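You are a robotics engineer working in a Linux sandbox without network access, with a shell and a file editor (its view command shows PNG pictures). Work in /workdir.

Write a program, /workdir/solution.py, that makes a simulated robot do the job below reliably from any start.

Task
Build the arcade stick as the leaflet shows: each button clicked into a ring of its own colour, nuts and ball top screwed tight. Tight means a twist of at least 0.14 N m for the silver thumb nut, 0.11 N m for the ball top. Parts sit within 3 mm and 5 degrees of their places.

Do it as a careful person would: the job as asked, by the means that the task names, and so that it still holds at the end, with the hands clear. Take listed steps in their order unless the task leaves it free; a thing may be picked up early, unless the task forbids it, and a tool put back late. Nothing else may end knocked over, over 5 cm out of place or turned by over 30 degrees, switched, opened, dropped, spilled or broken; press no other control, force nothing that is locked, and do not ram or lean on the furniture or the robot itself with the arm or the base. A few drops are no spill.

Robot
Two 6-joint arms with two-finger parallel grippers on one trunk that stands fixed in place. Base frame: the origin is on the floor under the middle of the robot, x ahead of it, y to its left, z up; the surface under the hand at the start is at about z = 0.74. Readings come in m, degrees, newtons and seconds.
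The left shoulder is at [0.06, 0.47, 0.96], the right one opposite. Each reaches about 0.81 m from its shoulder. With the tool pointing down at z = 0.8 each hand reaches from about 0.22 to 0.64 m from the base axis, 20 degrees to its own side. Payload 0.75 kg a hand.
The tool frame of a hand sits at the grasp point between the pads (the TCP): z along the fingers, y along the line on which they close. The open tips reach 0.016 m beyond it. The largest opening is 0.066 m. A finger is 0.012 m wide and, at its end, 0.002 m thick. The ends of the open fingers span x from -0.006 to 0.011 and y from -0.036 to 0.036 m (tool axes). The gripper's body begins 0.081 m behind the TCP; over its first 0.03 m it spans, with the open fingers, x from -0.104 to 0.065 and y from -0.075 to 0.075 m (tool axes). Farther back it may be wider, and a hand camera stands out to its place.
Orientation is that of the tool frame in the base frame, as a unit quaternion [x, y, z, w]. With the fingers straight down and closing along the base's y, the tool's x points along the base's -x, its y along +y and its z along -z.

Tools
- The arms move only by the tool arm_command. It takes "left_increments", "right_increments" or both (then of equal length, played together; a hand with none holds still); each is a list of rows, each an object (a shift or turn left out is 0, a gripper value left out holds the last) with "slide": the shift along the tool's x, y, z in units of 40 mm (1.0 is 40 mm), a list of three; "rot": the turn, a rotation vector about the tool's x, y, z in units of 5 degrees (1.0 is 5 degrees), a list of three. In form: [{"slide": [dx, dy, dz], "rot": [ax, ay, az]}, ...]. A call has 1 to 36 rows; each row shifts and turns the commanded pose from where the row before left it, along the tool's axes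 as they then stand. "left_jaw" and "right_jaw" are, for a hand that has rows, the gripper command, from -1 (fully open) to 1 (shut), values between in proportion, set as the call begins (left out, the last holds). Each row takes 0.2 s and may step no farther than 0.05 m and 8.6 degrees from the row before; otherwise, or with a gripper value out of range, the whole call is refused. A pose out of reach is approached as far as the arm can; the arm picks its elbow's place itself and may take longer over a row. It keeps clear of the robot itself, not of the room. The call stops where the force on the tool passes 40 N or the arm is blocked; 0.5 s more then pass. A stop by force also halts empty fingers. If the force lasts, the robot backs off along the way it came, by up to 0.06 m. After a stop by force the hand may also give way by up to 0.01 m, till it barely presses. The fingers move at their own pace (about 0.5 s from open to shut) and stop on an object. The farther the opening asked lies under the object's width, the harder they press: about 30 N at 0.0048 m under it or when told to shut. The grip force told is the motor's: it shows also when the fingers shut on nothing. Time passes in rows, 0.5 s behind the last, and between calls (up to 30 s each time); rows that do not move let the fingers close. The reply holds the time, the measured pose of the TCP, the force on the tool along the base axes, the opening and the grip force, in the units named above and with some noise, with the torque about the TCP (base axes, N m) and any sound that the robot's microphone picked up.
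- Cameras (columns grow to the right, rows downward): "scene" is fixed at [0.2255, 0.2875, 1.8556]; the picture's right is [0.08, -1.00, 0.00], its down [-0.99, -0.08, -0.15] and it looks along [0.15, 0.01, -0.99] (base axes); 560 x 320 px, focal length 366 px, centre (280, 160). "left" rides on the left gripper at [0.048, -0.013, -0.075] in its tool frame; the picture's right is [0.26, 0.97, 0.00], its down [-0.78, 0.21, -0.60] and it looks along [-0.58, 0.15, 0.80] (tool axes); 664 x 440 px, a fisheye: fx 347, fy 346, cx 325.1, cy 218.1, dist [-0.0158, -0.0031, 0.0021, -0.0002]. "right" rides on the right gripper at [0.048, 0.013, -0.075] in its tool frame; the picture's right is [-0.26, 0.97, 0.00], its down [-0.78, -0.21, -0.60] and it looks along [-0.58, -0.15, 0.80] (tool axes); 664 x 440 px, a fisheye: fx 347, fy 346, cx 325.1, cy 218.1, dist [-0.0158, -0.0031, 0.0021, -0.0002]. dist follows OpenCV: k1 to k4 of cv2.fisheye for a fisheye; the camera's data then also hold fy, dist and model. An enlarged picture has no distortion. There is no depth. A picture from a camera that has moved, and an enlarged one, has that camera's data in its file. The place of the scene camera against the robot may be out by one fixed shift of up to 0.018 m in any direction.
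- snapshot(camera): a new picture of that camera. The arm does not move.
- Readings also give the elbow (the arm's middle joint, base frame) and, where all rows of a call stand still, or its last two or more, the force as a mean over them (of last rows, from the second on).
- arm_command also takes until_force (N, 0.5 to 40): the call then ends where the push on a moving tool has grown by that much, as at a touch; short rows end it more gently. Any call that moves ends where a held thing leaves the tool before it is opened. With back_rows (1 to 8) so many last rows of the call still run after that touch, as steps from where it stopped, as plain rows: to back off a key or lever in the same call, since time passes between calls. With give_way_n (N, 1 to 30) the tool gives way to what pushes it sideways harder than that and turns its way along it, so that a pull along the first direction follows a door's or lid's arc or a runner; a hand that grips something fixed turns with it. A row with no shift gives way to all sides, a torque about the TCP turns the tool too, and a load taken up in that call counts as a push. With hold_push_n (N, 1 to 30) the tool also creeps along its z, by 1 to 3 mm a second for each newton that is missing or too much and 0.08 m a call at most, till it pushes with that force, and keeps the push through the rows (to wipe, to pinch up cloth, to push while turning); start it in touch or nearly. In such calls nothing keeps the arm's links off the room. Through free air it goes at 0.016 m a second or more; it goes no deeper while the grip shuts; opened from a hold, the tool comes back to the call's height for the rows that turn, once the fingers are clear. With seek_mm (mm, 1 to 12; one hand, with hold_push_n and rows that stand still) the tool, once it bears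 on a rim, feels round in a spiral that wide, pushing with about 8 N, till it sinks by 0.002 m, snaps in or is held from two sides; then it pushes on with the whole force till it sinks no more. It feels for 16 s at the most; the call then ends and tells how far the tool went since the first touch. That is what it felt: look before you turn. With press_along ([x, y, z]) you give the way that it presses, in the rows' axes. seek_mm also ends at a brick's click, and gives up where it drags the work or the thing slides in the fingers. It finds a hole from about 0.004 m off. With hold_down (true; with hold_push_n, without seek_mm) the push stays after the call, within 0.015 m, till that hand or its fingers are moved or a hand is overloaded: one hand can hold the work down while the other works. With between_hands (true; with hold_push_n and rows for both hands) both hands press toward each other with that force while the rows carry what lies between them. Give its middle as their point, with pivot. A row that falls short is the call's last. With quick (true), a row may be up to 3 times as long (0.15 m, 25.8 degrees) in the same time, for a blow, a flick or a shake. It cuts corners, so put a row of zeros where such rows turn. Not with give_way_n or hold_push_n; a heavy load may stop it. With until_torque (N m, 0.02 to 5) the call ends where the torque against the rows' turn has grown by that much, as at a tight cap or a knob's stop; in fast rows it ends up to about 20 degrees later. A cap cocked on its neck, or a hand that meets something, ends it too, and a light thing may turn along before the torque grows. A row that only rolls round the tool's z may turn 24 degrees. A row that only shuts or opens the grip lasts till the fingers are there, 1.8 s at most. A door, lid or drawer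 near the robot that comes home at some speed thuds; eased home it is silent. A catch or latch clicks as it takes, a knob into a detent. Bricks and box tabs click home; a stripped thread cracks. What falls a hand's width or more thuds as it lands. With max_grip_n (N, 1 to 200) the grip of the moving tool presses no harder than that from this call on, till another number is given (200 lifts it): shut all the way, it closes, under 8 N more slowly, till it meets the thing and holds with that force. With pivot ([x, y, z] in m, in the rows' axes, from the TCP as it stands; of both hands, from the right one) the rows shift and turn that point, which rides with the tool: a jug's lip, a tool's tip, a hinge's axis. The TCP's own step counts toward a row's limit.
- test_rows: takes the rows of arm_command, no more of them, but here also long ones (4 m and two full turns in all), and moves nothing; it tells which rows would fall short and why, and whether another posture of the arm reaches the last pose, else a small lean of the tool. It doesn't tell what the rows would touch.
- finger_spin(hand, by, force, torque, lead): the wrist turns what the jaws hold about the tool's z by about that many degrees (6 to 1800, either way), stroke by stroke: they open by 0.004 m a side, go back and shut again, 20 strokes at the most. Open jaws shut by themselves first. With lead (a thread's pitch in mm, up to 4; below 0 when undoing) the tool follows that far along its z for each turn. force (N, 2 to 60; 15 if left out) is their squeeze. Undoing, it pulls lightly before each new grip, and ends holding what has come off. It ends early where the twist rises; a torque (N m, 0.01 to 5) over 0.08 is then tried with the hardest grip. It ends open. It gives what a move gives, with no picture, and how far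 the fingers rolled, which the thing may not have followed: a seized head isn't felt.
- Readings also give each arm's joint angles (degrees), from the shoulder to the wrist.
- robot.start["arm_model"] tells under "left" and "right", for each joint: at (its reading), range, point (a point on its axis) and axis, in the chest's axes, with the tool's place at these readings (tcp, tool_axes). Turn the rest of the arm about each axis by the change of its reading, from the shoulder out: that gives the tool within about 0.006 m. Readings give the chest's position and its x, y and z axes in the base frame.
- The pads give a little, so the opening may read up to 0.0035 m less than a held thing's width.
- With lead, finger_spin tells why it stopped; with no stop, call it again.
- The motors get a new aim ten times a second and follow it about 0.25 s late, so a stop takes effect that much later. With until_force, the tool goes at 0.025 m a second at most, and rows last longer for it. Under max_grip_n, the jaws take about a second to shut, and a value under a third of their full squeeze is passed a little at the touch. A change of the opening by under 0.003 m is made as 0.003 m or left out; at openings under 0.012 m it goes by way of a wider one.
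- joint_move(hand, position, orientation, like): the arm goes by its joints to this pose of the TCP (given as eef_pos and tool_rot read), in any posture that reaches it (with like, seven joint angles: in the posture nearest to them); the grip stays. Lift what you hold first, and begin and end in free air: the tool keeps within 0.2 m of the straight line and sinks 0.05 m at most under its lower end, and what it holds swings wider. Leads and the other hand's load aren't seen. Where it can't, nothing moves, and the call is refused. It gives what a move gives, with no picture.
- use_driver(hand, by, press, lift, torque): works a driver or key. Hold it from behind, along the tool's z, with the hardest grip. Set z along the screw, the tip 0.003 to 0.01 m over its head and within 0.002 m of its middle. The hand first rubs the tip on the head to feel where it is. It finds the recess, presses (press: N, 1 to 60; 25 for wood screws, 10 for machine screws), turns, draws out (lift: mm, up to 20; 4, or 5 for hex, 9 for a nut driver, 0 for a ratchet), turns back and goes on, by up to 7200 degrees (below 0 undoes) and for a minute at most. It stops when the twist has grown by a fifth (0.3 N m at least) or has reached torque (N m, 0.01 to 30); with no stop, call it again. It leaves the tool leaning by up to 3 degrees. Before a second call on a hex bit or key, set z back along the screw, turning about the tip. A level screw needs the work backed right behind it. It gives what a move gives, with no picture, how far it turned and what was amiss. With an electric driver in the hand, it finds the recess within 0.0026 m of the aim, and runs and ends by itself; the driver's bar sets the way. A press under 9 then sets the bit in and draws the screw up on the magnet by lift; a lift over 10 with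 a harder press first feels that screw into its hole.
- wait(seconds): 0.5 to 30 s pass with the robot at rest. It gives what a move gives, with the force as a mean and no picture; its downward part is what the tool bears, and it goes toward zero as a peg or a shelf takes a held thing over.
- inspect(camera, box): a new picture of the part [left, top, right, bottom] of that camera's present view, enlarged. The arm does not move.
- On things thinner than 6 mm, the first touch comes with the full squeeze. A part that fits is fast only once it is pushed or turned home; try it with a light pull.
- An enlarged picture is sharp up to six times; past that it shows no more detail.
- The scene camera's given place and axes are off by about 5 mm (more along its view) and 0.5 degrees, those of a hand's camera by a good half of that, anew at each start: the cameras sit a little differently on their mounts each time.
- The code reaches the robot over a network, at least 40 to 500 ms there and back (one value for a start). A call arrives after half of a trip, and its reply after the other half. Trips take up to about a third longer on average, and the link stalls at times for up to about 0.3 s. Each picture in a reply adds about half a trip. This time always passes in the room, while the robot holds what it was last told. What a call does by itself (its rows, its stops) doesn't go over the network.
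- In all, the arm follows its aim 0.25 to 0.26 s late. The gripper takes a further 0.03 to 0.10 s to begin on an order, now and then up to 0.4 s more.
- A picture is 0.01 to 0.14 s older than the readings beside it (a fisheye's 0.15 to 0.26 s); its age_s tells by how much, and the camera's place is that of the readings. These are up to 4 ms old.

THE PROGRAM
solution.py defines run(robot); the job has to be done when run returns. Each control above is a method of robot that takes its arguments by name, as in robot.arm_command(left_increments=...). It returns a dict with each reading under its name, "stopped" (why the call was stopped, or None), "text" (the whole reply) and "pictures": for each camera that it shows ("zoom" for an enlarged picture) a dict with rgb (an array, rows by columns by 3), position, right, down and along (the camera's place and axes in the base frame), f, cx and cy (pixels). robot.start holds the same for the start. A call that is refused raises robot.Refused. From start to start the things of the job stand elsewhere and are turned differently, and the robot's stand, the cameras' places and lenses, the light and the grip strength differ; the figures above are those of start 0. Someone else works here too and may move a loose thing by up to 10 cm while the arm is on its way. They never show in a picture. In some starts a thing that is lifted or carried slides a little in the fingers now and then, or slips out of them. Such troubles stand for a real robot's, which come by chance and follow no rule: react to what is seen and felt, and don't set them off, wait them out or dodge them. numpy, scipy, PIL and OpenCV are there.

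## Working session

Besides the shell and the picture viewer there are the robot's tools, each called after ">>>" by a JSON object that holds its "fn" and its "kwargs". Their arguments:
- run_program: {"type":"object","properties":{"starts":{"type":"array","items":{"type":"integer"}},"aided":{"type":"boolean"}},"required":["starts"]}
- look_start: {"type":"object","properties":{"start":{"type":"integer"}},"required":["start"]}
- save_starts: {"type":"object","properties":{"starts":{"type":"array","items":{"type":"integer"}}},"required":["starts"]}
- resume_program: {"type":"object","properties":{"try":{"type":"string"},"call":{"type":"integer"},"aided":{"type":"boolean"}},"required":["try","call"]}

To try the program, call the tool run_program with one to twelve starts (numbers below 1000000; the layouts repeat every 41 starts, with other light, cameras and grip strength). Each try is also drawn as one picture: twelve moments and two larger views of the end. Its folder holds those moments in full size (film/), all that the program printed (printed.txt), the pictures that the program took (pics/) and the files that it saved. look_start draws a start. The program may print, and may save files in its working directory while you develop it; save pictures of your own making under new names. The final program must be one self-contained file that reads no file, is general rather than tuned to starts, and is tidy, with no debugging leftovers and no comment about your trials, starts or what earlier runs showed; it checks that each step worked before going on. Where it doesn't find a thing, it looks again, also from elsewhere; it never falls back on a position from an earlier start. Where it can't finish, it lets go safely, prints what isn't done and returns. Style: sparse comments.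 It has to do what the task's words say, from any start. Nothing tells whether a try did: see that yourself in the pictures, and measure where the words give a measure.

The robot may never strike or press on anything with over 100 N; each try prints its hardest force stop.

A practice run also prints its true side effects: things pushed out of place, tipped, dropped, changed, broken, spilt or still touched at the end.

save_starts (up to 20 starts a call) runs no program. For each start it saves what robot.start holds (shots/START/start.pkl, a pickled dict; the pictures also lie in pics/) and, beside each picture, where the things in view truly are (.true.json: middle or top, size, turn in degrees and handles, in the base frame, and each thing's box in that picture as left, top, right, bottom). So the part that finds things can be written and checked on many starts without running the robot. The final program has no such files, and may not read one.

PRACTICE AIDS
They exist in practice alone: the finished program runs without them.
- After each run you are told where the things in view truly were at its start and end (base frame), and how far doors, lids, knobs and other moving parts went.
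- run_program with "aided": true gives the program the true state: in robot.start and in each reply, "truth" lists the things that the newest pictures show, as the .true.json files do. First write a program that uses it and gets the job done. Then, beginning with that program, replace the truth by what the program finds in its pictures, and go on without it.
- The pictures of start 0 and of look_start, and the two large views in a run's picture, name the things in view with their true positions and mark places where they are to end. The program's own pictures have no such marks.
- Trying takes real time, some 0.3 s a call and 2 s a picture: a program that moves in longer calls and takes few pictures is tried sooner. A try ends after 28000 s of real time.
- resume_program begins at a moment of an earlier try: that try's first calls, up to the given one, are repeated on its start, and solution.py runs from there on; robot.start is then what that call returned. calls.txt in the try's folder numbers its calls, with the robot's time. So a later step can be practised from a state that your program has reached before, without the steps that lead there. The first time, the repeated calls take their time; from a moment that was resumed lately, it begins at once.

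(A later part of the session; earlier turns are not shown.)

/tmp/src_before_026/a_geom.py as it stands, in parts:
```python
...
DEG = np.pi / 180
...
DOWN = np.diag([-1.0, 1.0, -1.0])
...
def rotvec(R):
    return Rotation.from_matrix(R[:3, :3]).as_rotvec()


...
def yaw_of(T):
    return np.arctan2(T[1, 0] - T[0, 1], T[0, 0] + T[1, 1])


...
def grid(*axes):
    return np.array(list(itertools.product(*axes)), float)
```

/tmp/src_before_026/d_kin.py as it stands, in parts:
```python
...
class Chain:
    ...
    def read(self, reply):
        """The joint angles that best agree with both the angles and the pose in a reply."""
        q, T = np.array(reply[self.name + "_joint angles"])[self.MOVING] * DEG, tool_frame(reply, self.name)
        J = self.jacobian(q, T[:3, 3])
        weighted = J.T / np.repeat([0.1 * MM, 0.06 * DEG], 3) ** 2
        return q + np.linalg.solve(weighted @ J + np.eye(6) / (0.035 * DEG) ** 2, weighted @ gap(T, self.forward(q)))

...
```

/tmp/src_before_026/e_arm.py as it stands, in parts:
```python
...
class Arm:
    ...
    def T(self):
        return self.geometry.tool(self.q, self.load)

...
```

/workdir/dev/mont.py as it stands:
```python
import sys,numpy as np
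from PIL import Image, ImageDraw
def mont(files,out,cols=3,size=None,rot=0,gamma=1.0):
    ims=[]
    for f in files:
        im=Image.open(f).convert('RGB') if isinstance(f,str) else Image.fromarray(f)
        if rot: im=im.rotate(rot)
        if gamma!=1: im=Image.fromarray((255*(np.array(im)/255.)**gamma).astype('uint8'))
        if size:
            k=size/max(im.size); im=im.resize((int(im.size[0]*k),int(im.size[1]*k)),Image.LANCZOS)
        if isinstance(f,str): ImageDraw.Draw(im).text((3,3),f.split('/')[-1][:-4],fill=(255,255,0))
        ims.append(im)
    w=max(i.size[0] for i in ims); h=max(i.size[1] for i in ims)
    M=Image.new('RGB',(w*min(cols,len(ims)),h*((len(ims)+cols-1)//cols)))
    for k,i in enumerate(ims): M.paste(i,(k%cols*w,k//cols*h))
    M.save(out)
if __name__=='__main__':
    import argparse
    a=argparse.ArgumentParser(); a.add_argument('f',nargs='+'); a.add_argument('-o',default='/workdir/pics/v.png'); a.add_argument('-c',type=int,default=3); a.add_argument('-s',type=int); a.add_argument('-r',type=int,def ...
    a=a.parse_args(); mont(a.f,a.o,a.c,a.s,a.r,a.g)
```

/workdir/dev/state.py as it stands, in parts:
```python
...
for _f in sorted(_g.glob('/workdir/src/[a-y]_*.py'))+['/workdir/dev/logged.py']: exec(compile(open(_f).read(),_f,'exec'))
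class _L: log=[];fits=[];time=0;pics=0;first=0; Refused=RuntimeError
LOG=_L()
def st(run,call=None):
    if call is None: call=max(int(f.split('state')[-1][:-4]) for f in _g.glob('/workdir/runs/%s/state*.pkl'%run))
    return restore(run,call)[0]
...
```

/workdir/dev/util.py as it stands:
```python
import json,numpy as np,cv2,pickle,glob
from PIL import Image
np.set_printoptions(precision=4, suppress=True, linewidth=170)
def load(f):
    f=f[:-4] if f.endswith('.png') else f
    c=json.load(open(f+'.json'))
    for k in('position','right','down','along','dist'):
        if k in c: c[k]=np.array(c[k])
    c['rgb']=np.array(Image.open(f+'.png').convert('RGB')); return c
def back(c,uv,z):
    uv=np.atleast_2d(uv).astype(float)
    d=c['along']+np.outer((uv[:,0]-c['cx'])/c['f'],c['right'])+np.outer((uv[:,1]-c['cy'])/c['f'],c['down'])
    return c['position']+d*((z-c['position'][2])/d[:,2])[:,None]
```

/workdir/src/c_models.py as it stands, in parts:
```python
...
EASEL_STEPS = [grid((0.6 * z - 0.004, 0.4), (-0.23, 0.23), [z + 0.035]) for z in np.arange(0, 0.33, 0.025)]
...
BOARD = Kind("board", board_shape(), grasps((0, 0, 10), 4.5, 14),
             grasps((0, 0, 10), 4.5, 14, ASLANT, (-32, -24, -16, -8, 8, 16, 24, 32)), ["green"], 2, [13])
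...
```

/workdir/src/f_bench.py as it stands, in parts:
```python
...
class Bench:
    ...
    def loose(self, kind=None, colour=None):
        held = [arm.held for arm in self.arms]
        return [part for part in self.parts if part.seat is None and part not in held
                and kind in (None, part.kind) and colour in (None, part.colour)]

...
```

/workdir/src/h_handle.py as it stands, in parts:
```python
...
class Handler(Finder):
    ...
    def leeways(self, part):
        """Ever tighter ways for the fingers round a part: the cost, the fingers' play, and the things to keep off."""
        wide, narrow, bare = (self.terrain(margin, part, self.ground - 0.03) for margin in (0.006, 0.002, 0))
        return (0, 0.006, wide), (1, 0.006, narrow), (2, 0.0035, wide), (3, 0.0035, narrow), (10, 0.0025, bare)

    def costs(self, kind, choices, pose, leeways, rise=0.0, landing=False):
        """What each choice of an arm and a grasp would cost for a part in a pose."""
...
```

>>> {"fn": "run_program", "kwargs": {"starts": [1,2,3,5,8,11,12,13,14,18], "aided": true}}

```text
start 1: the program ran to its end; ended at 1926 s after 1378 calls; force stops 0; side effects: none; picture: runs/026_start1/film.png
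truly, at the start (base frame, m): steel weight middle [0.589, 0.216, 0.756], turned -124.0 degrees; encoder board middle [0.612, 0.398, 0.755], turned -1.0 degrees; lever unit middle [0.551, 0.694, 0.794], turned 77.0 degrees; button panel middle [0.405, 0.628, 0.772], turned -90.0 degrees; dust washer middle [0.57, 0.128, 0.761], turned 90.0 degrees; shaft sleeve middle [0.563, 0.057, 0.762], turned 54.0 degrees; silver thumb nut middle [0.327, 0.172, 0.755], turned -27.0 degrees; silver thumb nut middle [0.518, 0.084, 0.755], turned -25.0 degrees; silver thumb nut middle [0.581, -0.092, 0.755], turned 155.0 degrees; silver thumb nut middle [0.525, -0.007, 0.755], turned -79.0 degrees; red arcade button middle [0.436, 0.081, 0.763], turned 102.0 degrees; red arcade button middle [0.338, -0.05, 0.763], turned -18.0 degrees; yellow arcade button middle [0.356, -0.143, 0.756], turned -11.0 degrees; yellow arcade button middle [0.465, 0.024, 0.763], turned 84.0 degrees; green arcade button middle [0.59, 0.014, 0.763], turned -5.0 degrees; green arcade button middle [0.276, 0.068, 0.756], turned -93.0 degrees
truly, at the end (base frame, m): button panel middle [0.441, 0.327, 0.802], turned -90.0 degrees; dust washer middle [0.441, 0.406, 0.805], turned 115.0 degrees; shaft sleeve middle [0.44, 0.406, 0.821], turned 73.0 degrees; silver thumb nut middle [0.374, 0.444, 0.811], turned -48.0 degrees; silver thumb nut middle [0.506, 0.444, 0.811], turned 8.0 degrees; silver thumb nut middle [0.507, 0.212, 0.811], turned -146.0 degrees; silver thumb nut middle [0.375, 0.212, 0.811], turned -54.0 degrees; red arcade button middle [0.456, 0.343, 0.799], turned 135.0 degrees; red arcade button middle [0.414, 0.343, 0.799], turned -33.0 degrees; yellow arcade button middle [0.424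, 0.305, 0.799], turned -168.0 degrees; yellow arcade button middle [0.466, 0.305, 0.799], turned 112.0 degrees; green arcade button middle [0.467, 0.267, 0.799], turned -33.0 degrees; green arcade button middle [0.425, 0.267, 0.799], turned 138.0 degrees; blue arcade button middle [0.419, 0.229, 0.799], turned -42.0 degrees; blue arcade button middle [0.461, 0.229, 0.799], turned 47.0 degrees; ball top middle [0.44, 0.406, 0.854], turned -175.0 degrees
done 19/19 []
real 4972 s, sim 1925 s

start 2: the program ran to its end; ended at 1777 s after 1408 calls; force stops 0; side effects: none; picture: runs/026_start2/film.png
truly, at the start (base frame, m): steel weight middle [0.61, 0.309, 0.756], turned 30.0 degrees; encoder board middle [0.629, 0.48, 0.755], turned -59.0 degrees; lever unit middle [0.569, 0.606, 0.794], turned -139.0 degrees; button panel middle [0.405, 0.578, 0.772], turned -90.0 degrees; dust washer middle [0.57, 0.078, 0.761], turned 90.0 degrees; shaft sleeve middle [0.389, -0.09, 0.762], turned 74.0 degrees; silver thumb nut middle [0.288, -0.02, 0.75], turned -140.0 degrees; silver thumb nut middle [0.514, 0.075, 0.755], turned -144.0 degrees; silver thumb nut middle [0.337, -0.151, 0.755], turned -14.0 degrees; silver thumb nut middle [0.557, -0.126, 0.755], turned -143.0 degrees; red arcade button middle [0.415, 0.023, 0.763], turned 90.0 degrees; red arcade button middle [0.345, -0.042, 0.763], turned 90.0 degrees; yellow arcade button middle [0.298, 0.155, 0.763], turned 138.0 degrees; yellow arcade button middle [0.501, -0.094, 0.763], turned -11.0 degrees; green arcade button middle [0.345, -0.107, 0.763], turned 90.0 degrees; green arcade button middle [0.46, -0.19, 0.756], turned 180.0 degrees
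truly, at the end (base frame, m): button panel middle [0.442, 0.278, 0.802], turned -90.0 degrees; dust washer middle [0.442, 0.356, 0.805], turned 119.0 degrees; shaft sleeve middle [0.442, 0.356, 0.821], turned 134.0 degrees; silver thumb nut middle [0.376, 0.162, 0.811], turned -73.0 degrees; silver thumb nut middle [0.375, 0.394, 0.811], turned -126.0 degrees; silver thumb nut middle [0.508, 0.162, 0.811], turned 26.0 degrees; silver thumb nut middle [0.507, 0.394, 0.811], turned -62.0 degrees; red arcade button middle [0.457, 0.294, 0.799], turned 118.0 degrees; red arcade button middle [0.415, 0.294, 0.799], turned 179.0 degrees; yellow arcade button middle [0.468, 0.256, 0.799], turned 153.0 degrees; yellow arcade button middle [0.426, 0.256, 0.799], turned -13.0 degrees; green arcade button middle [0.426, 0.218, 0.799], turned 110.0 degrees; green arcade button middle [0.468, 0.218, 0.799], turned 135.0 degrees; blue arcade button middle [0.42, 0.18, 0.799], turned -162.0 degrees; blue arcade button middle [0.462, 0.18, 0.799], turned 75.0 degrees; ball top middle [0.441, 0.356, 0.854], turned 133.0 degrees
done 19/19 ['the lever unit is not where it was', 'the held thing left the tool; the commanded pose is now the measured one']
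real 4626 s, sim 1777 s

start 3: the program ran to its end; ended at 2210 s after 1594 calls; force stops 0; side effects: none; picture: runs/026_start3/film.png
truly, at the start (base frame, m): steel weight middle [0.604, 0.117, 0.756], turned 125.0 degrees; lever unit middle [0.578, 0.511, 0.794], turned 67.0 degrees; button panel middle [0.405, 0.378, 0.772], turned -90.0 degrees; dust washer middle [0.57, -0.122, 0.761], turned 90.0 degrees; shaft sleeve middle [0.516, -0.29, 0.762], turned 90.0 degrees; silver thumb nut middle [0.454, -0.12, 0.755], turned 86.0 degrees; silver thumb nut middle [0.544, -0.177, 0.755], turned 136.0 degrees; silver thumb nut middle [0.513, -0.24, 0.755], turned 173.0 degrees; silver thumb nut middle [0.488, -0.338, 0.755], turned 90.0 degrees; red arcade button middle [0.408, -0.139, 0.763], turned 67.0 degrees; red arcade button middle [0.478, -0.294, 0.763], turned 177.0 degrees; yellow arcade button middle [0.311, -0.084, 0.763], turned 108.0 degrees; yellow arcade button middle [0.415, -0.307, 0.763], turned 90.0 degrees; green arcade button middle [0.418, -0.21, 0.763], turned 77.0 degrees; green arcade button middle [0.304, 0.074, 0.763], turned 115.0 degrees; blue arcade button middle [0.579, -0.24, 0.763], turned -179.0 degrees
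truly, at the end (base frame, m): button panel middle [0.442, 0.075, 0.802], turned -90.0 degrees; dust washer middle [0.441, 0.154, 0.805], turned 150.0 degrees; shaft sleeve middle [0.442, 0.154, 0.821], turned 148.0 degrees; silver thumb nut middle [0.375, 0.192, 0.811], turned 103.0 degrees; silver thumb nut middle [0.507, 0.192, 0.811], turned 180.0 degrees; silver thumb nut middle [0.376, -0.04, 0.811], turned -168.0 degrees; silver thumb nut middle [0.508, -0.04, 0.811], turned 69.0 degrees; red arcade button middle [0.415, 0.091, 0.799], turned 53.0 degrees; red arcade button middle [0.457, 0.091, 0.799], turned -137.0 degrees; yellow arcade button middle [0.467, 0.053, 0.799], turned 138.0 degrees; yellow arcade button middle [0.425, 0.053, 0.799], turned 135.0 degrees; green arcade button middle [0.426, 0.015, 0.799], turned 76.0 degrees; green arcade button middle [0.468, 0.015, 0.799], turned 130.0 degrees; blue arcade button middle [0.42, -0.023, 0.799], turned -132.0 degrees; blue arcade button middle [0.462, -0.023, 0.799], turned 60.0 degrees; ball top middle [0.441, 0.154, 0.854], turned -180.0 degrees
done 19/19 ['the weight is not on its seat', 'the weight did not go in', 'the button is not where it was']
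real 5396 s, sim 2210 s

start 5: the program ran to its end; ended at 260 s after 167 calls; force stops 0; side effects: none; picture: runs/026_start5/film.png
truly, at the start (base frame, m): steel weight middle [0.59, 0.359, 0.756], turned -176.0 degrees; encoder board middle [0.758, 0.527, 0.747], turned -70.0 degrees; lever unit middle [0.548, 0.532, 0.794], turned 65.0 degrees; button panel middle [0.405, 0.578, 0.772], turned -90.0 degrees; dust washer middle [0.57, 0.078, 0.761], turned 90.0 degrees; shaft sleeve middle [0.368, -0.091, 0.762], turned 37.0 degrees; silver thumb nut middle [0.32, 0.253, 0.755], turned 15.0 degrees; silver thumb nut middle [0.498, 0.018, 0.755], turned -80.0 degrees; silver thumb nut middle [0.448, -0.018, 0.755], turned 97.0 degrees; silver thumb nut middle [0.493, -0.038, 0.755], turned -104.0 degrees; red arcade button middle [0.415, 0.023, 0.763], turned 90.0 degrees; red arcade button middle [0.345, -0.042, 0.763], turned 90.0 degrees; yellow arcade button middle [0.298, 0.089, 0.763], turned -107.0 degrees; yellow arcade button middle [0.561, 0.011, 0.763], turned -82.0 degrees; green arcade button middle [0.319, -0.103, 0.763], turned -144.0 degrees; green arcade button middle [0.476, 0.104, 0.763], turned -147.0 degrees
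truly, at the end (base frame, m): steel weight middle [0.59, 0.359, 0.756], turned -176.0 degrees; encoder board middle [0.758, 0.527, 0.747], turned -70.0 degrees; lever unit middle [0.548, 0.532, 0.794], turned 65.0 degrees; button panel middle [0.405, 0.578, 0.772], turned -90.0 degrees; dust washer middle [0.57, 0.078, 0.761], turned 90.0 degrees; shaft sleeve middle [0.368, -0.091, 0.762], turned 37.0 degrees; silver thumb nut middle [0.32, 0.253, 0.755], turned 15.0 degrees; silver thumb nut middle [0.498, 0.018, 0.755], turned -80.0 degrees; silver thumb nut middle [0.448, -0.018, 0.755], turned 97.0 degrees; silver thumb nut middle [0.493, -0.038, 0.755], turned -104.0 degrees; red arcade button middle [0.415, 0.023, 0.763], turned 90.0 degrees; red arcade button middle [0.345, -0.042, 0.763], turned 90.0 degrees; yellow arcade button middle [0.298, 0.089, 0.763], turned -107.0 degrees; yellow arcade button middle [0.561, 0.011, 0.763], turned -82.0 degrees; green arcade button middle [0.319, -0.103, 0.763], turned -144.0 degrees; green arcade button middle [0.476, 0.104, 0.763], turned -147.0 degrees
done 0/19 ['the board cannot be brought to its place', 'the board cannot be brought to its place', 'the board cannot be brought to its place', 'the board cannot be brought to its place', 'the board cannot be brought to its place', 'the board cannot be brought to its place']
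real 519 s, sim 260 s

start 8: the program ran to its end; ended at 2077 s after 1489 calls; force stops 0; side effects: none; picture: runs/026_start8/film.png
truly, at the start (base frame, m): steel weight middle [0.544, 0.086, 0.756], turned -141.0 degrees; encoder board middle [0.563, 0.386, 0.755], turned 17.0 degrees; lever unit middle [0.493, 0.458, 0.794], turned -93.0 degrees; button panel middle [0.355, 0.428, 0.772], turned -90.0 degrees; dust washer middle [0.52, -0.072, 0.761], turned 90.0 degrees; shaft sleeve middle [0.42, -0.144, 0.762], turned 164.0 degrees; silver thumb nut middle [0.408, -0.036, 0.755], turned 2.0 degrees; silver thumb nut middle [0.486, -0.12, 0.755], turned -45.0 degrees; silver thumb nut middle [0.541, -0.217, 0.755], turned -169.0 degrees; silver thumb nut middle [0.549, -0.141, 0.755], turned -27.0 degrees; red arcade button middle [0.349, -0.13, 0.763], turned -8.0 degrees; red arcade button middle [0.353, -0.182, 0.763], turned -13.0 degrees; yellow arcade button middle [0.272, 0.064, 0.763], turned 80.0 degrees; yellow arcade button middle [0.423, -0.229, 0.763], turned -157.0 degrees; green arcade button middle [0.284, -0.254, 0.763], turned -156.0 degrees; green arcade button middle [0.528, -0.34, 0.756], turned 39.0 degrees
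truly, at the end (base frame, m): button panel middle [0.39, 0.128, 0.802], turned -90.0 degrees; dust washer middle [0.39, 0.206, 0.805], turned 154.0 degrees; shaft sleeve middle [0.391, 0.206, 0.821], turned -174.0 degrees; silver thumb nut middle [0.324, 0.244, 0.811], turned 16.0 degrees; silver thumb nut middle [0.456, 0.244, 0.811], turned 20.0 degrees; silver thumb nut middle [0.456, 0.012, 0.811], turned -149.0 degrees; silver thumb nut middle [0.324, 0.012, 0.811], turned -4.0 degrees; red arcade button middle [0.405, 0.144, 0.799], turned 21.0 degrees; red arcade button middle [0.363, 0.144, 0.799], turned 17.0 degrees; yellow arcade button middle [0.415, 0.105, 0.799], turned 46.0 degrees; yellow arcade button middle [0.373, 0.106, 0.799], turned -113.0 degrees; green arcade button middle [0.415, 0.067, 0.799], turned -141.0 degrees; green arcade button middle [0.373, 0.068, 0.799], turned -129.0 degrees; blue arcade button middle [0.367, 0.03, 0.799], turned -27.0 degrees; blue arcade button middle [0.409, 0.029, 0.799], turned -91.0 degrees; ball top middle [0.39, 0.206, 0.854], turned 51.0 degrees
done 19/19 ['the weight is not where it was']
real 5175 s, sim 2077 s

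start 11: the program ran to its end; ended at 2600 s after 1791 calls; force stops 0; side effects: none; picture: runs/026_start11/film.png
truly, at the start (base frame, m): steel weight middle [0.595, 0.204, 0.756], turned -154.0 degrees; encoder board middle [0.614, 0.445, 0.755], turned -75.0 degrees; lever unit middle [0.559, 0.548, 0.794], turned -93.0 degrees; button panel middle [0.405, 0.428, 0.772], turned -90.0 degrees; dust washer middle [0.57, -0.072, 0.761], turned 90.0 degrees; shaft sleeve middle [0.402, -0.274, 0.762], turned -88.0 degrees; silver thumb nut middle [0.314, 0.194, 0.755], turned 145.0 degrees; silver thumb nut middle [0.409, -0.307, 0.755], turned 81.0 degrees; silver thumb nut middle [0.511, -0.185, 0.755], turned -51.0 degrees; silver thumb nut middle [0.51, -0.26, 0.755], turned 180.0 degrees; red arcade button middle [0.415, -0.127, 0.763], turned 90.0 degrees; red arcade button middle [0.324, -0.263, 0.763], turned -43.0 degrees; yellow arcade button middle [0.297, -0.109, 0.763], turned -22.0 degrees; yellow arcade button middle [0.315, -0.2, 0.763], turned 144.0 degrees; green arcade button middle [0.594, -0.297, 0.763], turned 123.0 degrees; green arcade button middle [0.297, -0.036, 0.763], turned -9.0 degrees
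truly, at the end (base frame, m): button panel middle [0.443, 0.122, 0.802], turned -91.0 degrees; dust washer middle [0.444, 0.201, 0.805], turned 45.0 degrees; shaft sleeve middle [0.444, 0.201, 0.821], turned -39.0 degrees; silver thumb nut middle [0.511, 0.237, 0.811], turned 127.0 degrees; silver thumb nut middle [0.506, 0.005, 0.811], turned 71.0 degrees; silver thumb nut middle [0.379, 0.24, 0.811], turned -38.0 degrees; silver thumb nut middle [0.374, 0.008, 0.811], turned -126.0 degrees; red arcade button middle [0.458, 0.137, 0.799], turned 44.0 degrees; red arcade button middle [0.416, 0.138, 0.799], turned -47.0 degrees; yellow arcade button middle [0.467, 0.099, 0.799], turned 7.0 degrees; yellow arcade button middle [0.425, 0.1, 0.799], turned -129.0 degrees; green arcade button middle [0.424, 0.062, 0.799], turned 121.0 degrees; green arcade button middle [0.466, 0.061, 0.799], turned -70.0 degrees; blue arcade button middle [0.418, 0.024, 0.799], turned 163.0 degrees; blue arcade button middle [0.46, 0.023, 0.799], turned -43.0 degrees; ball top middle [0.444, 0.2, 0.854], turned 155.0 degrees
done 19/19 ['the nut is not where it was', 'the fingers missed the nut']
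real 6448 s, sim 2600 s

start 12: the program ran to its end; ended at 2473 s after 1598 calls; force stops 1, the hardest at 42 N; side effects: none; picture: runs/026_start12/film.png
truly, at the start (base frame, m): steel weight middle [0.595, 0.112, 0.756], turned -52.0 degrees; encoder board middle [0.587, 0.239, 0.755], turned 29.0 degrees; lever unit middle [0.578, 0.487, 0.794], turned 33.0 degrees; button panel middle [0.405, 0.378, 0.772], turned -90.0 degrees; dust washer middle [0.57, -0.122, 0.761], turned 90.0 degrees; shaft sleeve middle [0.596, -0.19, 0.762], turned 99.0 degrees; silver thumb nut middle [0.286, -0.203, 0.749], turned -8.0 degrees; silver thumb nut middle [0.434, -0.357, 0.755], turned -128.0 degrees; silver thumb nut middle [0.51, -0.221, 0.755], turned 52.0 degrees; silver thumb nut middle [0.512, -0.344, 0.755], turned 157.0 degrees; red arcade button middle [0.345, -0.242, 0.763], turned 90.0 degrees; yellow arcade button middle [0.335, -0.095, 0.763], turned -20.0 degrees; yellow arcade button middle [0.415, -0.307, 0.763], turned 90.0 degrees; green arcade button middle [0.364, -0.323, 0.763], turned 70.0 degrees; green arcade button middle [0.296, -0.335, 0.763], turned 93.0 degrees; blue arcade button middle [0.415, -0.242, 0.763], turned 90.0 degrees
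truly, at the end (base frame, m): button panel middle [0.44, 0.074, 0.802], turned -91.0 degrees; dust washer middle [0.44, 0.153, 0.805], turned 118.0 degrees; shaft sleeve middle [0.441, 0.153, 0.821], turned 19.0 degrees; silver thumb nut middle [0.507, 0.189, 0.811], turned -6.0 degrees; silver thumb nut middle [0.371, -0.04, 0.811], turned -92.0 degrees; silver thumb nut middle [0.375, 0.192, 0.811], turned 92.0 degrees; silver thumb nut middle [0.503, -0.042, 0.811], turned -171.0 degrees; red arcade button middle [0.455, 0.089, 0.799], turned -12.0 degrees; red arcade button middle [0.413, 0.09, 0.799], turned 133.0 degrees; yellow arcade button middle [0.464, 0.051, 0.799], turned -37.0 degrees; yellow arcade button middle [0.422, 0.052, 0.799], turned 149.0 degrees; green arcade button middle [0.464, 0.013, 0.799], turned 99.0 degrees; green arcade button middle [0.422, 0.014, 0.799], turned 92.0 degrees; blue arcade button middle [0.415, -0.024, 0.799], turned 103.0 degrees; blue arcade button middle [0.457, -0.025, 0.799], turned 58.0 degrees; ball top middle [0.44, 0.153, 0.854], turned -126.0 degrees
done 19/19 ['a button did not click in', 'a button did not click in', 'the sleeve is not where it was']
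real 5995 s, sim 2473 s

start 13: the program ran to its end; ended at 3822 s after 3056 calls; force stops 1, the hardest at 40 N; side effects: none; picture: runs/026_start13/film.png
truly, at the start (base frame, m): steel weight middle [0.576, 0.131, 0.756], turned 98.0 degrees; encoder board middle [0.644, 0.289, 0.752], turned -92.0 degrees; lever unit middle [0.554, 0.418, 0.794], turned -40.0 degrees; button panel middle [0.405, 0.378, 0.772], turned -90.0 degrees; dust washer middle [0.57, -0.122, 0.761], turned 90.0 degrees; shaft sleeve middle [0.541, -0.341, 0.762], turned 158.0 degrees; silver thumb nut middle [0.281, -0.097, 0.75], turned 101.0 degrees; silver thumb nut middle [0.575, -0.167, 0.755], turned -177.0 degrees; silver thumb nut middle [0.461, -0.21, 0.755], turned -42.0 degrees; silver thumb nut middle [0.527, -0.197, 0.755], turned -20.0 degrees; red arcade button middle [0.489, -0.144, 0.763], turned -49.0 degrees; red arcade button middle [0.316, -0.315, 0.763], turned 91.0 degrees; yellow arcade button middle [0.316, 0.073, 0.763], turned -42.0 degrees; yellow arcade button middle [0.485, -0.32, 0.763], turned 45.0 degrees; green arcade button middle [0.397, -0.331, 0.763], turned 17.0 degrees; green arcade button middle [0.431, -0.1, 0.763], turned -16.0 degrees
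truly, at the end (base frame, m): lever unit middle [0.443, 0.154, 0.8], turned -86.0 degrees; button panel middle [0.449, 0.077, 0.802], turned -86.0 degrees; dust washer middle [0.443, 0.155, 0.805], turned 70.0 degrees; shaft sleeve middle [0.443, 0.155, 0.821], turned -133.0 degrees; silver thumb nut middle [0.523, -0.035, 0.811], turned 161.0 degrees; silver thumb nut middle [0.375, 0.188, 0.811], turned -156.0 degrees; silver thumb nut middle [0.391, -0.044, 0.811], turned -33.0 degrees; silver thumb nut middle [0.506, 0.197, 0.811], turned 36.0 degrees; red arcade button middle [0.463, 0.094, 0.799], turned 0.0 degrees; red arcade button middle [0.421, 0.091, 0.799], turned 140.0 degrees; yellow arcade button middle [0.476, 0.057, 0.799], turned -1.0 degrees; yellow arcade button middle [0.434, 0.054, 0.799], turned 92.0 degrees; green arcade button middle [0.437, 0.016, 0.799], turned 22.0 degrees; green arcade button middle [0.478, 0.019, 0.799], turned 3.0 degrees; blue arcade button middle [0.433, -0.022, 0.799], turned 132.0 degrees; blue arcade button middle [0.475, -0.019, 0.799], turned 79.0 degrees
done 18/19 ['the weight is not on its seat', 'the weight is not on its seat', 'the weight is not on its seat', 'the weight is not on its seat', 'the nut does not show in its place', 'the nut does not show in its place']
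real 7474 s, sim 3822 s

start 14: the program ran to its end; ended at 1492 s after 990 calls; force stops 0; side effects: none; picture: runs/026_start14/film.png
truly, at the start (base frame, m): steel weight middle [0.591, 0.187, 0.756], turned -118.0 degrees; encoder board middle [0.654, 0.359, 0.752], turned 13.0 degrees; lever unit middle [0.548, 0.382, 0.794], turned -162.0 degrees; button panel middle [0.405, 0.378, 0.772], turned -90.0 degrees; dust washer middle [0.57, -0.122, 0.761], turned 90.0 degrees; shaft sleeve middle [0.594, -0.191, 0.762], turned -107.0 degrees; silver thumb nut middle [0.283, -0.332, 0.75], turned 97.0 degrees; silver thumb nut middle [0.512, -0.142, 0.755], turned -146.0 degrees; silver thumb nut middle [0.55, -0.205, 0.755], turned -29.0 degrees; silver thumb nut middle [0.479, -0.229, 0.755], turned -52.0 degrees; red arcade button middle [0.415, -0.177, 0.763], turned 90.0 degrees; red arcade button middle [0.319, -0.254, 0.763], turned 117.0 degrees; yellow arcade button middle [0.445, -0.105, 0.763], turned -177.0 degrees; yellow arcade button middle [0.435, -0.327, 0.763], turned 132.0 degrees; green arcade button middle [0.345, -0.307, 0.763], turned 90.0 degrees; green arcade button middle [0.311, 0.055, 0.763], turned 81.0 degrees
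truly, at the end (base frame, m): steel weight middle [0.406, 0.038, 0.762], turned 91.0 degrees; encoder board middle [0.472, 0.039, 0.765], turned -89.0 degrees; lever unit middle [0.437, 0.157, 0.8], turned 91.0 degrees; button panel middle [0.437, 0.08, 0.802], turned -89.0 degrees; dust washer middle [0.57, -0.121, 0.761], turned 90.0 degrees; shaft sleeve middle [0.594, -0.19, 0.762], turned -107.0 degrees; silver thumb nut middle [0.255, -0.047, 0.75], turned -174.0 degrees; silver thumb nut middle [0.371, 0.194, 0.811], turned -113.0 degrees; silver thumb nut middle [0.503, 0.196, 0.811], turned 20.0 degrees; silver thumb nut middle [0.373, -0.038, 0.811], turned -46.0 degrees; red arcade button middle [0.415, -0.176, 0.763], turned 90.0 degrees; red arcade button middle [0.319, -0.253, 0.763], turned 117.0 degrees; yellow arcade button middle [0.445, -0.104, 0.763], turned -177.0 degrees; yellow arcade button middle [0.435, -0.326, 0.763], turned 132.0 degrees; green arcade button middle [0.345, -0.306, 0.763], turned 90.0 degrees; green arcade button middle [0.311, 0.056, 0.763], turned 81.0 degrees
done 7/19 ['the nut is not where it was', 'the nut is not where it was', "something is in the fingers' way at the nut", "something is in the fingers' way at the nut", "something is in the fingers' way at the nut", "something is in the fingers' way at the nut"]
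real 3293 s, sim 1492 s

start 18: the program ran to its end; ended at 1879 s after 1334 calls; force stops 0; side effects: none; picture: runs/026_start18/film.png
truly, at the start (base frame, m): steel weight middle [0.609, 0.252, 0.756], turned 96.0 degrees; encoder board middle [0.67, 0.472, 0.755], turned 111.0 degrees; lever unit middle [0.581, 0.563, 0.794], turned -169.0 degrees; button panel middle [0.455, 0.578, 0.772], turned -90.0 degrees; dust washer middle [0.62, 0.078, 0.761], turned 90.0 degrees; shaft sleeve middle [0.502, -0.103, 0.762], turned -175.0 degrees; silver thumb nut middle [0.579, -0.173, 0.75], turned -6.0 degrees; silver thumb nut middle [0.556, 0.071, 0.755], turned -146.0 degrees; silver thumb nut middle [0.458, -0.15, 0.755], turned 163.0 degrees; silver thumb nut middle [0.403, -0.125, 0.755], turned 96.0 degrees; red arcade button middle [0.465, 0.023, 0.763], turned 90.0 degrees; red arcade button middle [0.566, -0.045, 0.763], turned 100.0 degrees; yellow arcade button middle [0.395, 0.088, 0.763], turned 90.0 degrees; yellow arcade button middle [0.353, -0.028, 0.763], turned 112.0 degrees; green arcade button middle [0.352, -0.108, 0.763], turned 20.0 degrees; green arcade button middle [0.373, 0.141, 0.763], turned -90.0 degrees
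truly, at the end (base frame, m): lever unit middle [0.483, 0.359, 0.8], turned 90.0 degrees; button panel middle [0.483, 0.28, 0.802], turned -90.0 degrees; dust washer middle [0.526, 0.001, 0.749], turned 61.0 degrees; shaft sleeve middle [0.489, -0.1, 0.762], turned -176.0 degrees; silver thumb nut middle [0.548, 0.165, 0.811], turned -5.0 degrees; silver thumb nut middle [0.418, 0.398, 0.811], turned -131.0 degrees; silver thumb nut middle [0.416, 0.166, 0.811], turned 177.0 degrees; silver thumb nut middle [0.55, 0.397, 0.811], turned 178.0 degrees; red arcade button middle [0.499, 0.296, 0.799], turned 149.0 degrees; red arcade button middle [0.457, 0.297, 0.799], turned 144.0 degrees; yellow arcade button middle [0.508, 0.258, 0.799], turned 90.0 degrees; yellow arcade button middle [0.466, 0.259, 0.799], turned 66.0 degrees; green arcade button middle [0.466, 0.221, 0.799], turned 33.0 degrees; green arcade button middle [0.508, 0.22, 0.799], turned -136.0 degrees; blue arcade button middle [0.46, 0.183, 0.799], turned 75.0 degrees; blue arcade button middle [0.502, 0.182, 0.799], turned 88.0 degrees
done 16/19 ['the weight cannot be brought to its place', 'the weight cannot be brought to its place', 'the weight cannot be brought to its place', 'the lever unit shows in two places', 'the lever unit cannot be brought to its place', 'the arm was blocked; the commanded pose is now the measured one']
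real 4604 s, sim 1878 s
```

```bash
cd /workdir
for n in 5 13 14 18 12 3 11; do echo "== $n"; grep "TROUBLE\|GIVE" runs/026_start$n/log.txt | sed 's/TROUBLE.*Trouble: //' | cut -c1-90; done
```

```text
== 5
  82  125s the board cannot be brought to its place
  93  143s the board cannot be brought to its place
 104  161s the board cannot be brought to its place
 115  178s the board cannot be brought to its place
 126  196s the board cannot be brought to its place
 137  214s the board cannot be brought to its place
 148  232s the board cannot be brought to its place
 159  250s the board cannot be brought to its place
 165  258s GIVE UP too many tries for the board at (34, -40) mm in the case
== 13
 194  263s the weight is not on its seat
 241  318s the weight is not on its seat
 287  372s the weight is not on its seat
 375  463s the weight is not on its seat
 983 1205s the nut does not show in its place
1028 1259s the nut does not show in its place
1971 2362s the ball top does not show in its place
2176 2648s no ball top was found
2323 2821s the ball top did not go in
2414 2912s the ball top did not go in
2454 2958s the ball top does not show in its place
2656 3256s no ball top was found
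2849 3526s the ball top does not show in its place
3048 3810s no ball top was found
3054 3819s GIVE UP too many tries for the ball top at (0, 78) mm in the case
== 14
 604  887s the nut is not where it was
 660  978s the nut is not where it was
 821 1203s something is in the fingers' way at the nut
 845 1243s something is in the fingers' way at the nut
 869 1283s something is in the fingers' way at the nut
 893 1324s something is in the fingers' way at the nut
 913 1359s something is in the fingers' way at the nut
 937 1400s something is in the fingers' way at the nut
 961 1440s something is in the fingers' way at the nut
 981 1476s something is in the fingers' way at the nut
 988 1488s GIVE UP too many tries for the nut at (66, -116) mm in the case
== 18
 112  180s the weight cannot be brought to its place
 124  204s the weight cannot be brought to its place
 140  235s the weight cannot be brought to its place
 207  324s the lever unit shows in two places
 217  351s the lever unit cannot be brought to its place
1234 1719s the left arm was stopped on its way: stopped in row 5 (left hand): the arm was 
1254 1752s the washer cannot be brought to its place
1266 1771s the washer cannot be brought to its place
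1278 1790s the washer cannot be brought to its place
1290 1809s the washer cannot be brought to its place
1302 1828s the washer cannot be brought to its place
1314 1847s the washer cannot be brought to its place
1326 1866s the washer cannot be brought to its place
1332 1875s GIVE UP too many tries for the washer at (0, 78) mm in the case
== 12
1161 1778s a button did not click in
1176 1804s a button did not click in
1355 2083s the sleeve is not where it was
== 3
 152  233s the weight is not on its seat
 248  344s the weight did not go in
1027 1418s the button is not where it was
== 11
 293  462s the nut is not where it was
1040 1484s the fingers missed the nut
```

```bash
cd /workdir; grep -v "sight\|fingers" runs/026_start5/log.txt | grep "easel\|board\|survey" | cut -c1-150 | head -30
```

```text
  40   60s easel sides 24 0.96/68 [  2.4 -38.4  -0.   -0.   -1.    3. ] pic40
  44   63s   ident board tilt 0 filled 0.53 merit -0.15 None 0.23/741 [  6.2 -13.8 -10.7   0.    0.    0. ] pic44
  45   63s   ident board tilt 0 filled 0.95 merit 0.22 green 0.58/696 [14.   1.2 -0.6  0.   0.   0. ] pic45
  45   63s patch [0.744 0.532 0.739] girth 18.8 green hidden 0.12 -> board
  46   63s survey left [0.02 0.28 0.  ] left 287 ['weight', 'nut', 'button', 'washer', 'sleeve', 'ball top']
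  49   73s   ident board tilt 0 filled 0.92 merit -0.04 None 0.32/624 [ 15.1   2.4 -10.7   0.    0.    0. ] pic49
  49   73s   ident board tilt 20 filled 0.55 merit -0.21 None 0.19/675 [-6.2  0.2  3.5  0.   0.   0. ] pic49
  50   73s survey left [0.06 0.08 0.  ] left 255 ['weight', 'nut', 'button', 'washer', 'sleeve', 'ball top']
  52   83s survey left [0.02 0.04 0.  ] left 246 ['weight', 'nut', 'button', 'washer', 'sleeve', 'ball top']
  54   85s survey left [-0.02  0.    0.  ] left 239 ['weight', 'nut', 'button', 'washer', 'sleeve', 'ball top']
  57   87s   ident board tilt 0 filled 0.47 merit -0.37 None 0.03/650 [ 12.3 -21.2  -8.3   0.    0.    0. ] pic57
  59   87s   ident board tilt 0 filled 0.73 merit -0.19 None 0.17/696 [-6.7  4.8  2.2  0.   0.   0. ] pic59
  60   87s   ident board tilt 0 filled -0.07 merit -0.58 None 0.09/552 [-4.2 17.8 -8.8  0.   0.   0. ] pic60
  61   87s survey left [ 0.02 -0.08  0.  ] left 212 ['nut', 'button', 'sleeve', 'ball top']
  66   98s   ident board tilt 0 filled 0.30 merit -0.35 green 0.13/696 [  2.3 -10.4   1.    0.    0.    0. ] pic66
  70   98s survey left [ 0.02 -0.24  0.  ] left 170 ['button', 'ball top']
  76  111s survey right [ 0.02 -0.4   0.  ] left 131 []
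  76  111s ===== the board at (34, -40) mm in the case
  80  118s   ident board tilt 0 filled 0.95 merit 0.20 green 0.56/697 [3.  0.3 1.  0.  0.  0. ] pic80
  80  118s patch [0.754 0.533 0.739] girth 18.1 green hidden 0.00 -> board
the board cannot be brought to its place; trying again
  82  125s TROUBLE <run_path>.Trouble: the board cannot be brought to its place
  91  136s   ident board tilt 0 filled 0.96 merit 0.18 green 0.54/697 [2.8 0.4 1.1 0.  0.  0. ] pic91
  91  136s patch [0.754 0.533 0.739] girth 18.1 green hidden 0.00 -> board
the board cannot be brought to its place; trying again
  93  143s TROUBLE <run_path>.Trouble: the board cannot be brought to its place
 102  154s   ident board tilt 0 filled 0.94 merit 0.18 green 0.54/697 [2.9 0.2 1.  0.  0.  0. ] pic102
 102  154s patch [0.753 0.533 0.739] girth 18.1 green hidden 0.00 -> board
the board cannot be brought to its place; trying again
 104  161s TROUBLE <run_path>.Trouble: the board cannot be brought to its place
```

```bash
cd /workdir; cat > /tmp/a.py <<'E'
exec(open('/workdir/dev/state.py').read())
b=st('026_start5',76); p=b.loose(BOARD)[0]; print(p.T[:3,3],yaw_of(p.T)/DEG,b.easels[0][:3,3],yaw_of(b.easels[0])/DEG,b.site[:3,3])
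ch=list(itertools.product(b.arms[:1],BOARD.grasps+BOARD.makeshift))
def rep(tag):
    c=b.costs(BOARD,ch,p.T,b.leeways(p)); print(tag,[((rotvec(ch[i][1].T[:3,:3]@DOWN)/DEG).round().tolist(),round(float(c[i]),1)) for i in np.flatnonzero(np.isfinite(c))])
rep('now')
for w,up in ((.215,.01),(.222,.013),(.2,.01),(.18,.01)):
    EASEL_STEPS[:]=[grid((0.6*z-0.002,0.4),(-w,w),[z+up]) for z in np.arange(0,.33,.01)]; rep((w,up))
b.easels=[]; rep('none')
E
python3 /tmp/a.py | cut -c1-300; grep "route board" runs/025_start5/log.txt | cut -c1-150
```

```text
 101  164s route board left [ 32. -15.  -4.] [0.756 0.534 0.739] [0.564 0.452 0.746] relay 49 11.6
 123  197s route board left [0. 0. 0.] [0.566 0.452 0.746] [0.476 0.241 0.756] 0.06485Traceback (most recent call last):
  File "/tmp/a.py", line 2, in <module>
    b=st('026_start5',76); p=b.loose(BOARD)[0]; print(p.T[:3,3],yaw_of(p.T)/DEG,b.easels[0][:3,3],yaw_of(b.easels[0])/DEG,b.site[:3,3])
  File "<string>", line 8, in st
  File "/workdir/dev/logged.py", line 44, in restore
    LOG.first=call; return _Q(open('/workdir/runs/%s/state%d.pkl'%(run,call),'rb')).load()
                           ~~~~~~~~~~~~~~~~~~~~~~~~~~~~~~~~~~~~~~~~~~~~~~~~~~~~~~~~~~~~~^^
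AttributeError: Can't get attribute 'Refused' on <module '__main__' from '/tmp/a.py'>
```

```bash
cd /workdir; awk '$1>=1900 && $1<=2000' runs/026_start13/log.txt | grep -v "turn \|patch\|ident" | cut -c1-140 | tail -42
```

```text
1906 2279s track left 0.94/137 [ 0.4 -0.7 -0.1  0.  -0.  -0. ] pic1906
1909 2282s tap [-0. -0.] [ 0.0654 -0.4348]
1909 2282s    sink [ 0.9 -1.1 45.1 -0.4 -0.3 -0.2] -0.5
1910 2283s    sink [-1.3  2.1 36.8  0.6  0.5  0. ] -1
1911 2284s    sink [ 0.5  0.1 32.6  0.2  0.1  0. ] -0.1
1912 2285s    sink [-0.2  0.5 28.8  0.1  0.   0. ] -0.1
1913 2287s    sink [-0.2  0.3 21.6  0.1  0.   0. ] -0.5
1914 2288s    sink [-0.9  0.8 15.3  0.2  0.1  0. ] 0.5
1915 2290s    sink [ 0.1  0.1  9.5  0.1 -0.   0. ] -0.6
1916 2291s    sink [-0.2  0.3  2.6  0.2  0.1  0. ] 0.5
1917 2292s    sink [-0.4  0.4 -0.8  0.1  0.   0. ] 0
1918 2293s    sink [-0.5  0.5 -2.2  0.1  0.   0. ] 5.1
1923 2299s track left 0.65/257 [-0.5  0.4  0.6 -0.  -0.   0.1] pic1923
1924 2299s measure sleeve 0.85/302 [-0.6  0.4 -0.1  0.   0.   0. ] pic1924
1924 2299s    apart 0.8751
1924 2299s checkpoint 1924
1924 2299s ===== the ball top at (0, 78) mm in the case
1924 2299s route ball top right [0. 0. 0.] [ 0.575 -0.288  0.748] [0.322 0.034 0.747] relay 49 3.001
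1927 2306s measure ball top 0.86/134 [ 0.4 -2.   0.7 -0.   0.  -0. ] pic1927
1935 2313s grasp [ 0.  -0.4  0.3 -0.4  0.1 -0.4] opening 0.0462 lift -1.4
1936 2314s width 0.0324
1938 2316s grip ball top 0.66/115 [ 0.7 -0.  -3.2  0.3  0.9 -0. ] pic1938
1940 2322s grip ball top 0.67/121 [-0.3 -0.3  1.   0.2 -0.4 -0. ] pic1940
1946 2332s route ball top left [0. 0. 0.] [0.32  0.033 0.747] [0.449 0.157 0.843] 1.158e-07
1949 2339s measure ball top 0.78/134 [-0.6  1.1  1.1 -0.  -0.  -0. ] pic1949
1953 2343s grasp [-0.   0.  -0.8  0.3  0.2  0.1] opening 0.0462 lift 0.4
1954 2344s width 0.0324
1956 2346s grip ball top 0.63/122 [ 0.3 -0.4 -2.9  0.4  0.4 -0. ] pic1956
1958 2350s grip ball top 0.43/120 [-0.7  0.3  0.8 -0.1 -1.  -0. ] pic1958
1958 2350s track left 0.83/155 [ 0.3  0.3  0.7  0.   0.  -0. ] pic1958
1959 2350s grip ball top 0.43/120 [-0.   0.   0.1  0.  -0.  -0. ] pic1959
1959 2350s track left 0.84/153 [-0.   0.  -0.1  0.   0.  -0. ] pic1959
1961 2351s grip ball top 0.54/120 [-0.   0.   0.2 -0.  -0.  -0. ] pic1961
1961 2351s track left 0.82/145 [-0.3 -1.2 -0.7 -0.   0.1 -0. ] pic1961
1962 2352s tap [-0. -0.] [-0.0335 -0.1831]
1962 2352s    sink [ 1.2 -1.1 12.2 -0.3 -0.7  0. ] 0.7
1963 2353s    sink [-0.1 -1.6  2.7  0.   0.   0.1] 3.6
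1964 2354s    sink [ 0.1 -1.7  2.5  0.1 -0.   0. ] 4.6
1970 2362s track left 0.61/551 [ 0.6  0.8  0.8 -0.  -0.   0. ] pic1970
1971 2362s measure ball top 0.04/134 [ 2.1  3.5 -0.4 -0.   0.  -0. ] pic1971
1971 2362s TROUBLE <run_path>.Trouble: the ball top does not show in its place
1977 2369s track left 0.90/553 [-0.  -0.2  1.   0.  -0.  -0.1] pic1977
```

```bash
cd /workdir; sed -i 's/^class _L:/class Refused(Exception): pass\nclass _L:/' dev/state.py; python3 /tmp/a.py | cut -c1-300; python3 dev/show.py 026_start13 1958 1961 1970 1971 1977 -c 3 -s 420
```

```text
[0.7577 0.5328 0.7383] 110.75857059994941 [ 0.2521 -0.0384 -0.01  ] 2.9719712237991915 [0.4413 0.2808 0.7489]
now []
(0.215, 0.01) [([-32.0, 15.0, -4.0], 4.8)]
(0.222, 0.013) [([-32.0, 15.0, -4.0], 4.8)]
(0.2, 0.01) [([-32.0, 15.0, -4.0], 4.8)]
(0.18, 0.01) [([32.0, -15.0, -4.0], 4.7), ([-32.0, 15.0, -4.0], 4.8)]
none [([32.0, -15.0, -4.0], 4.7), ([-32.0, 15.0, -4.0], 4.8)]
```

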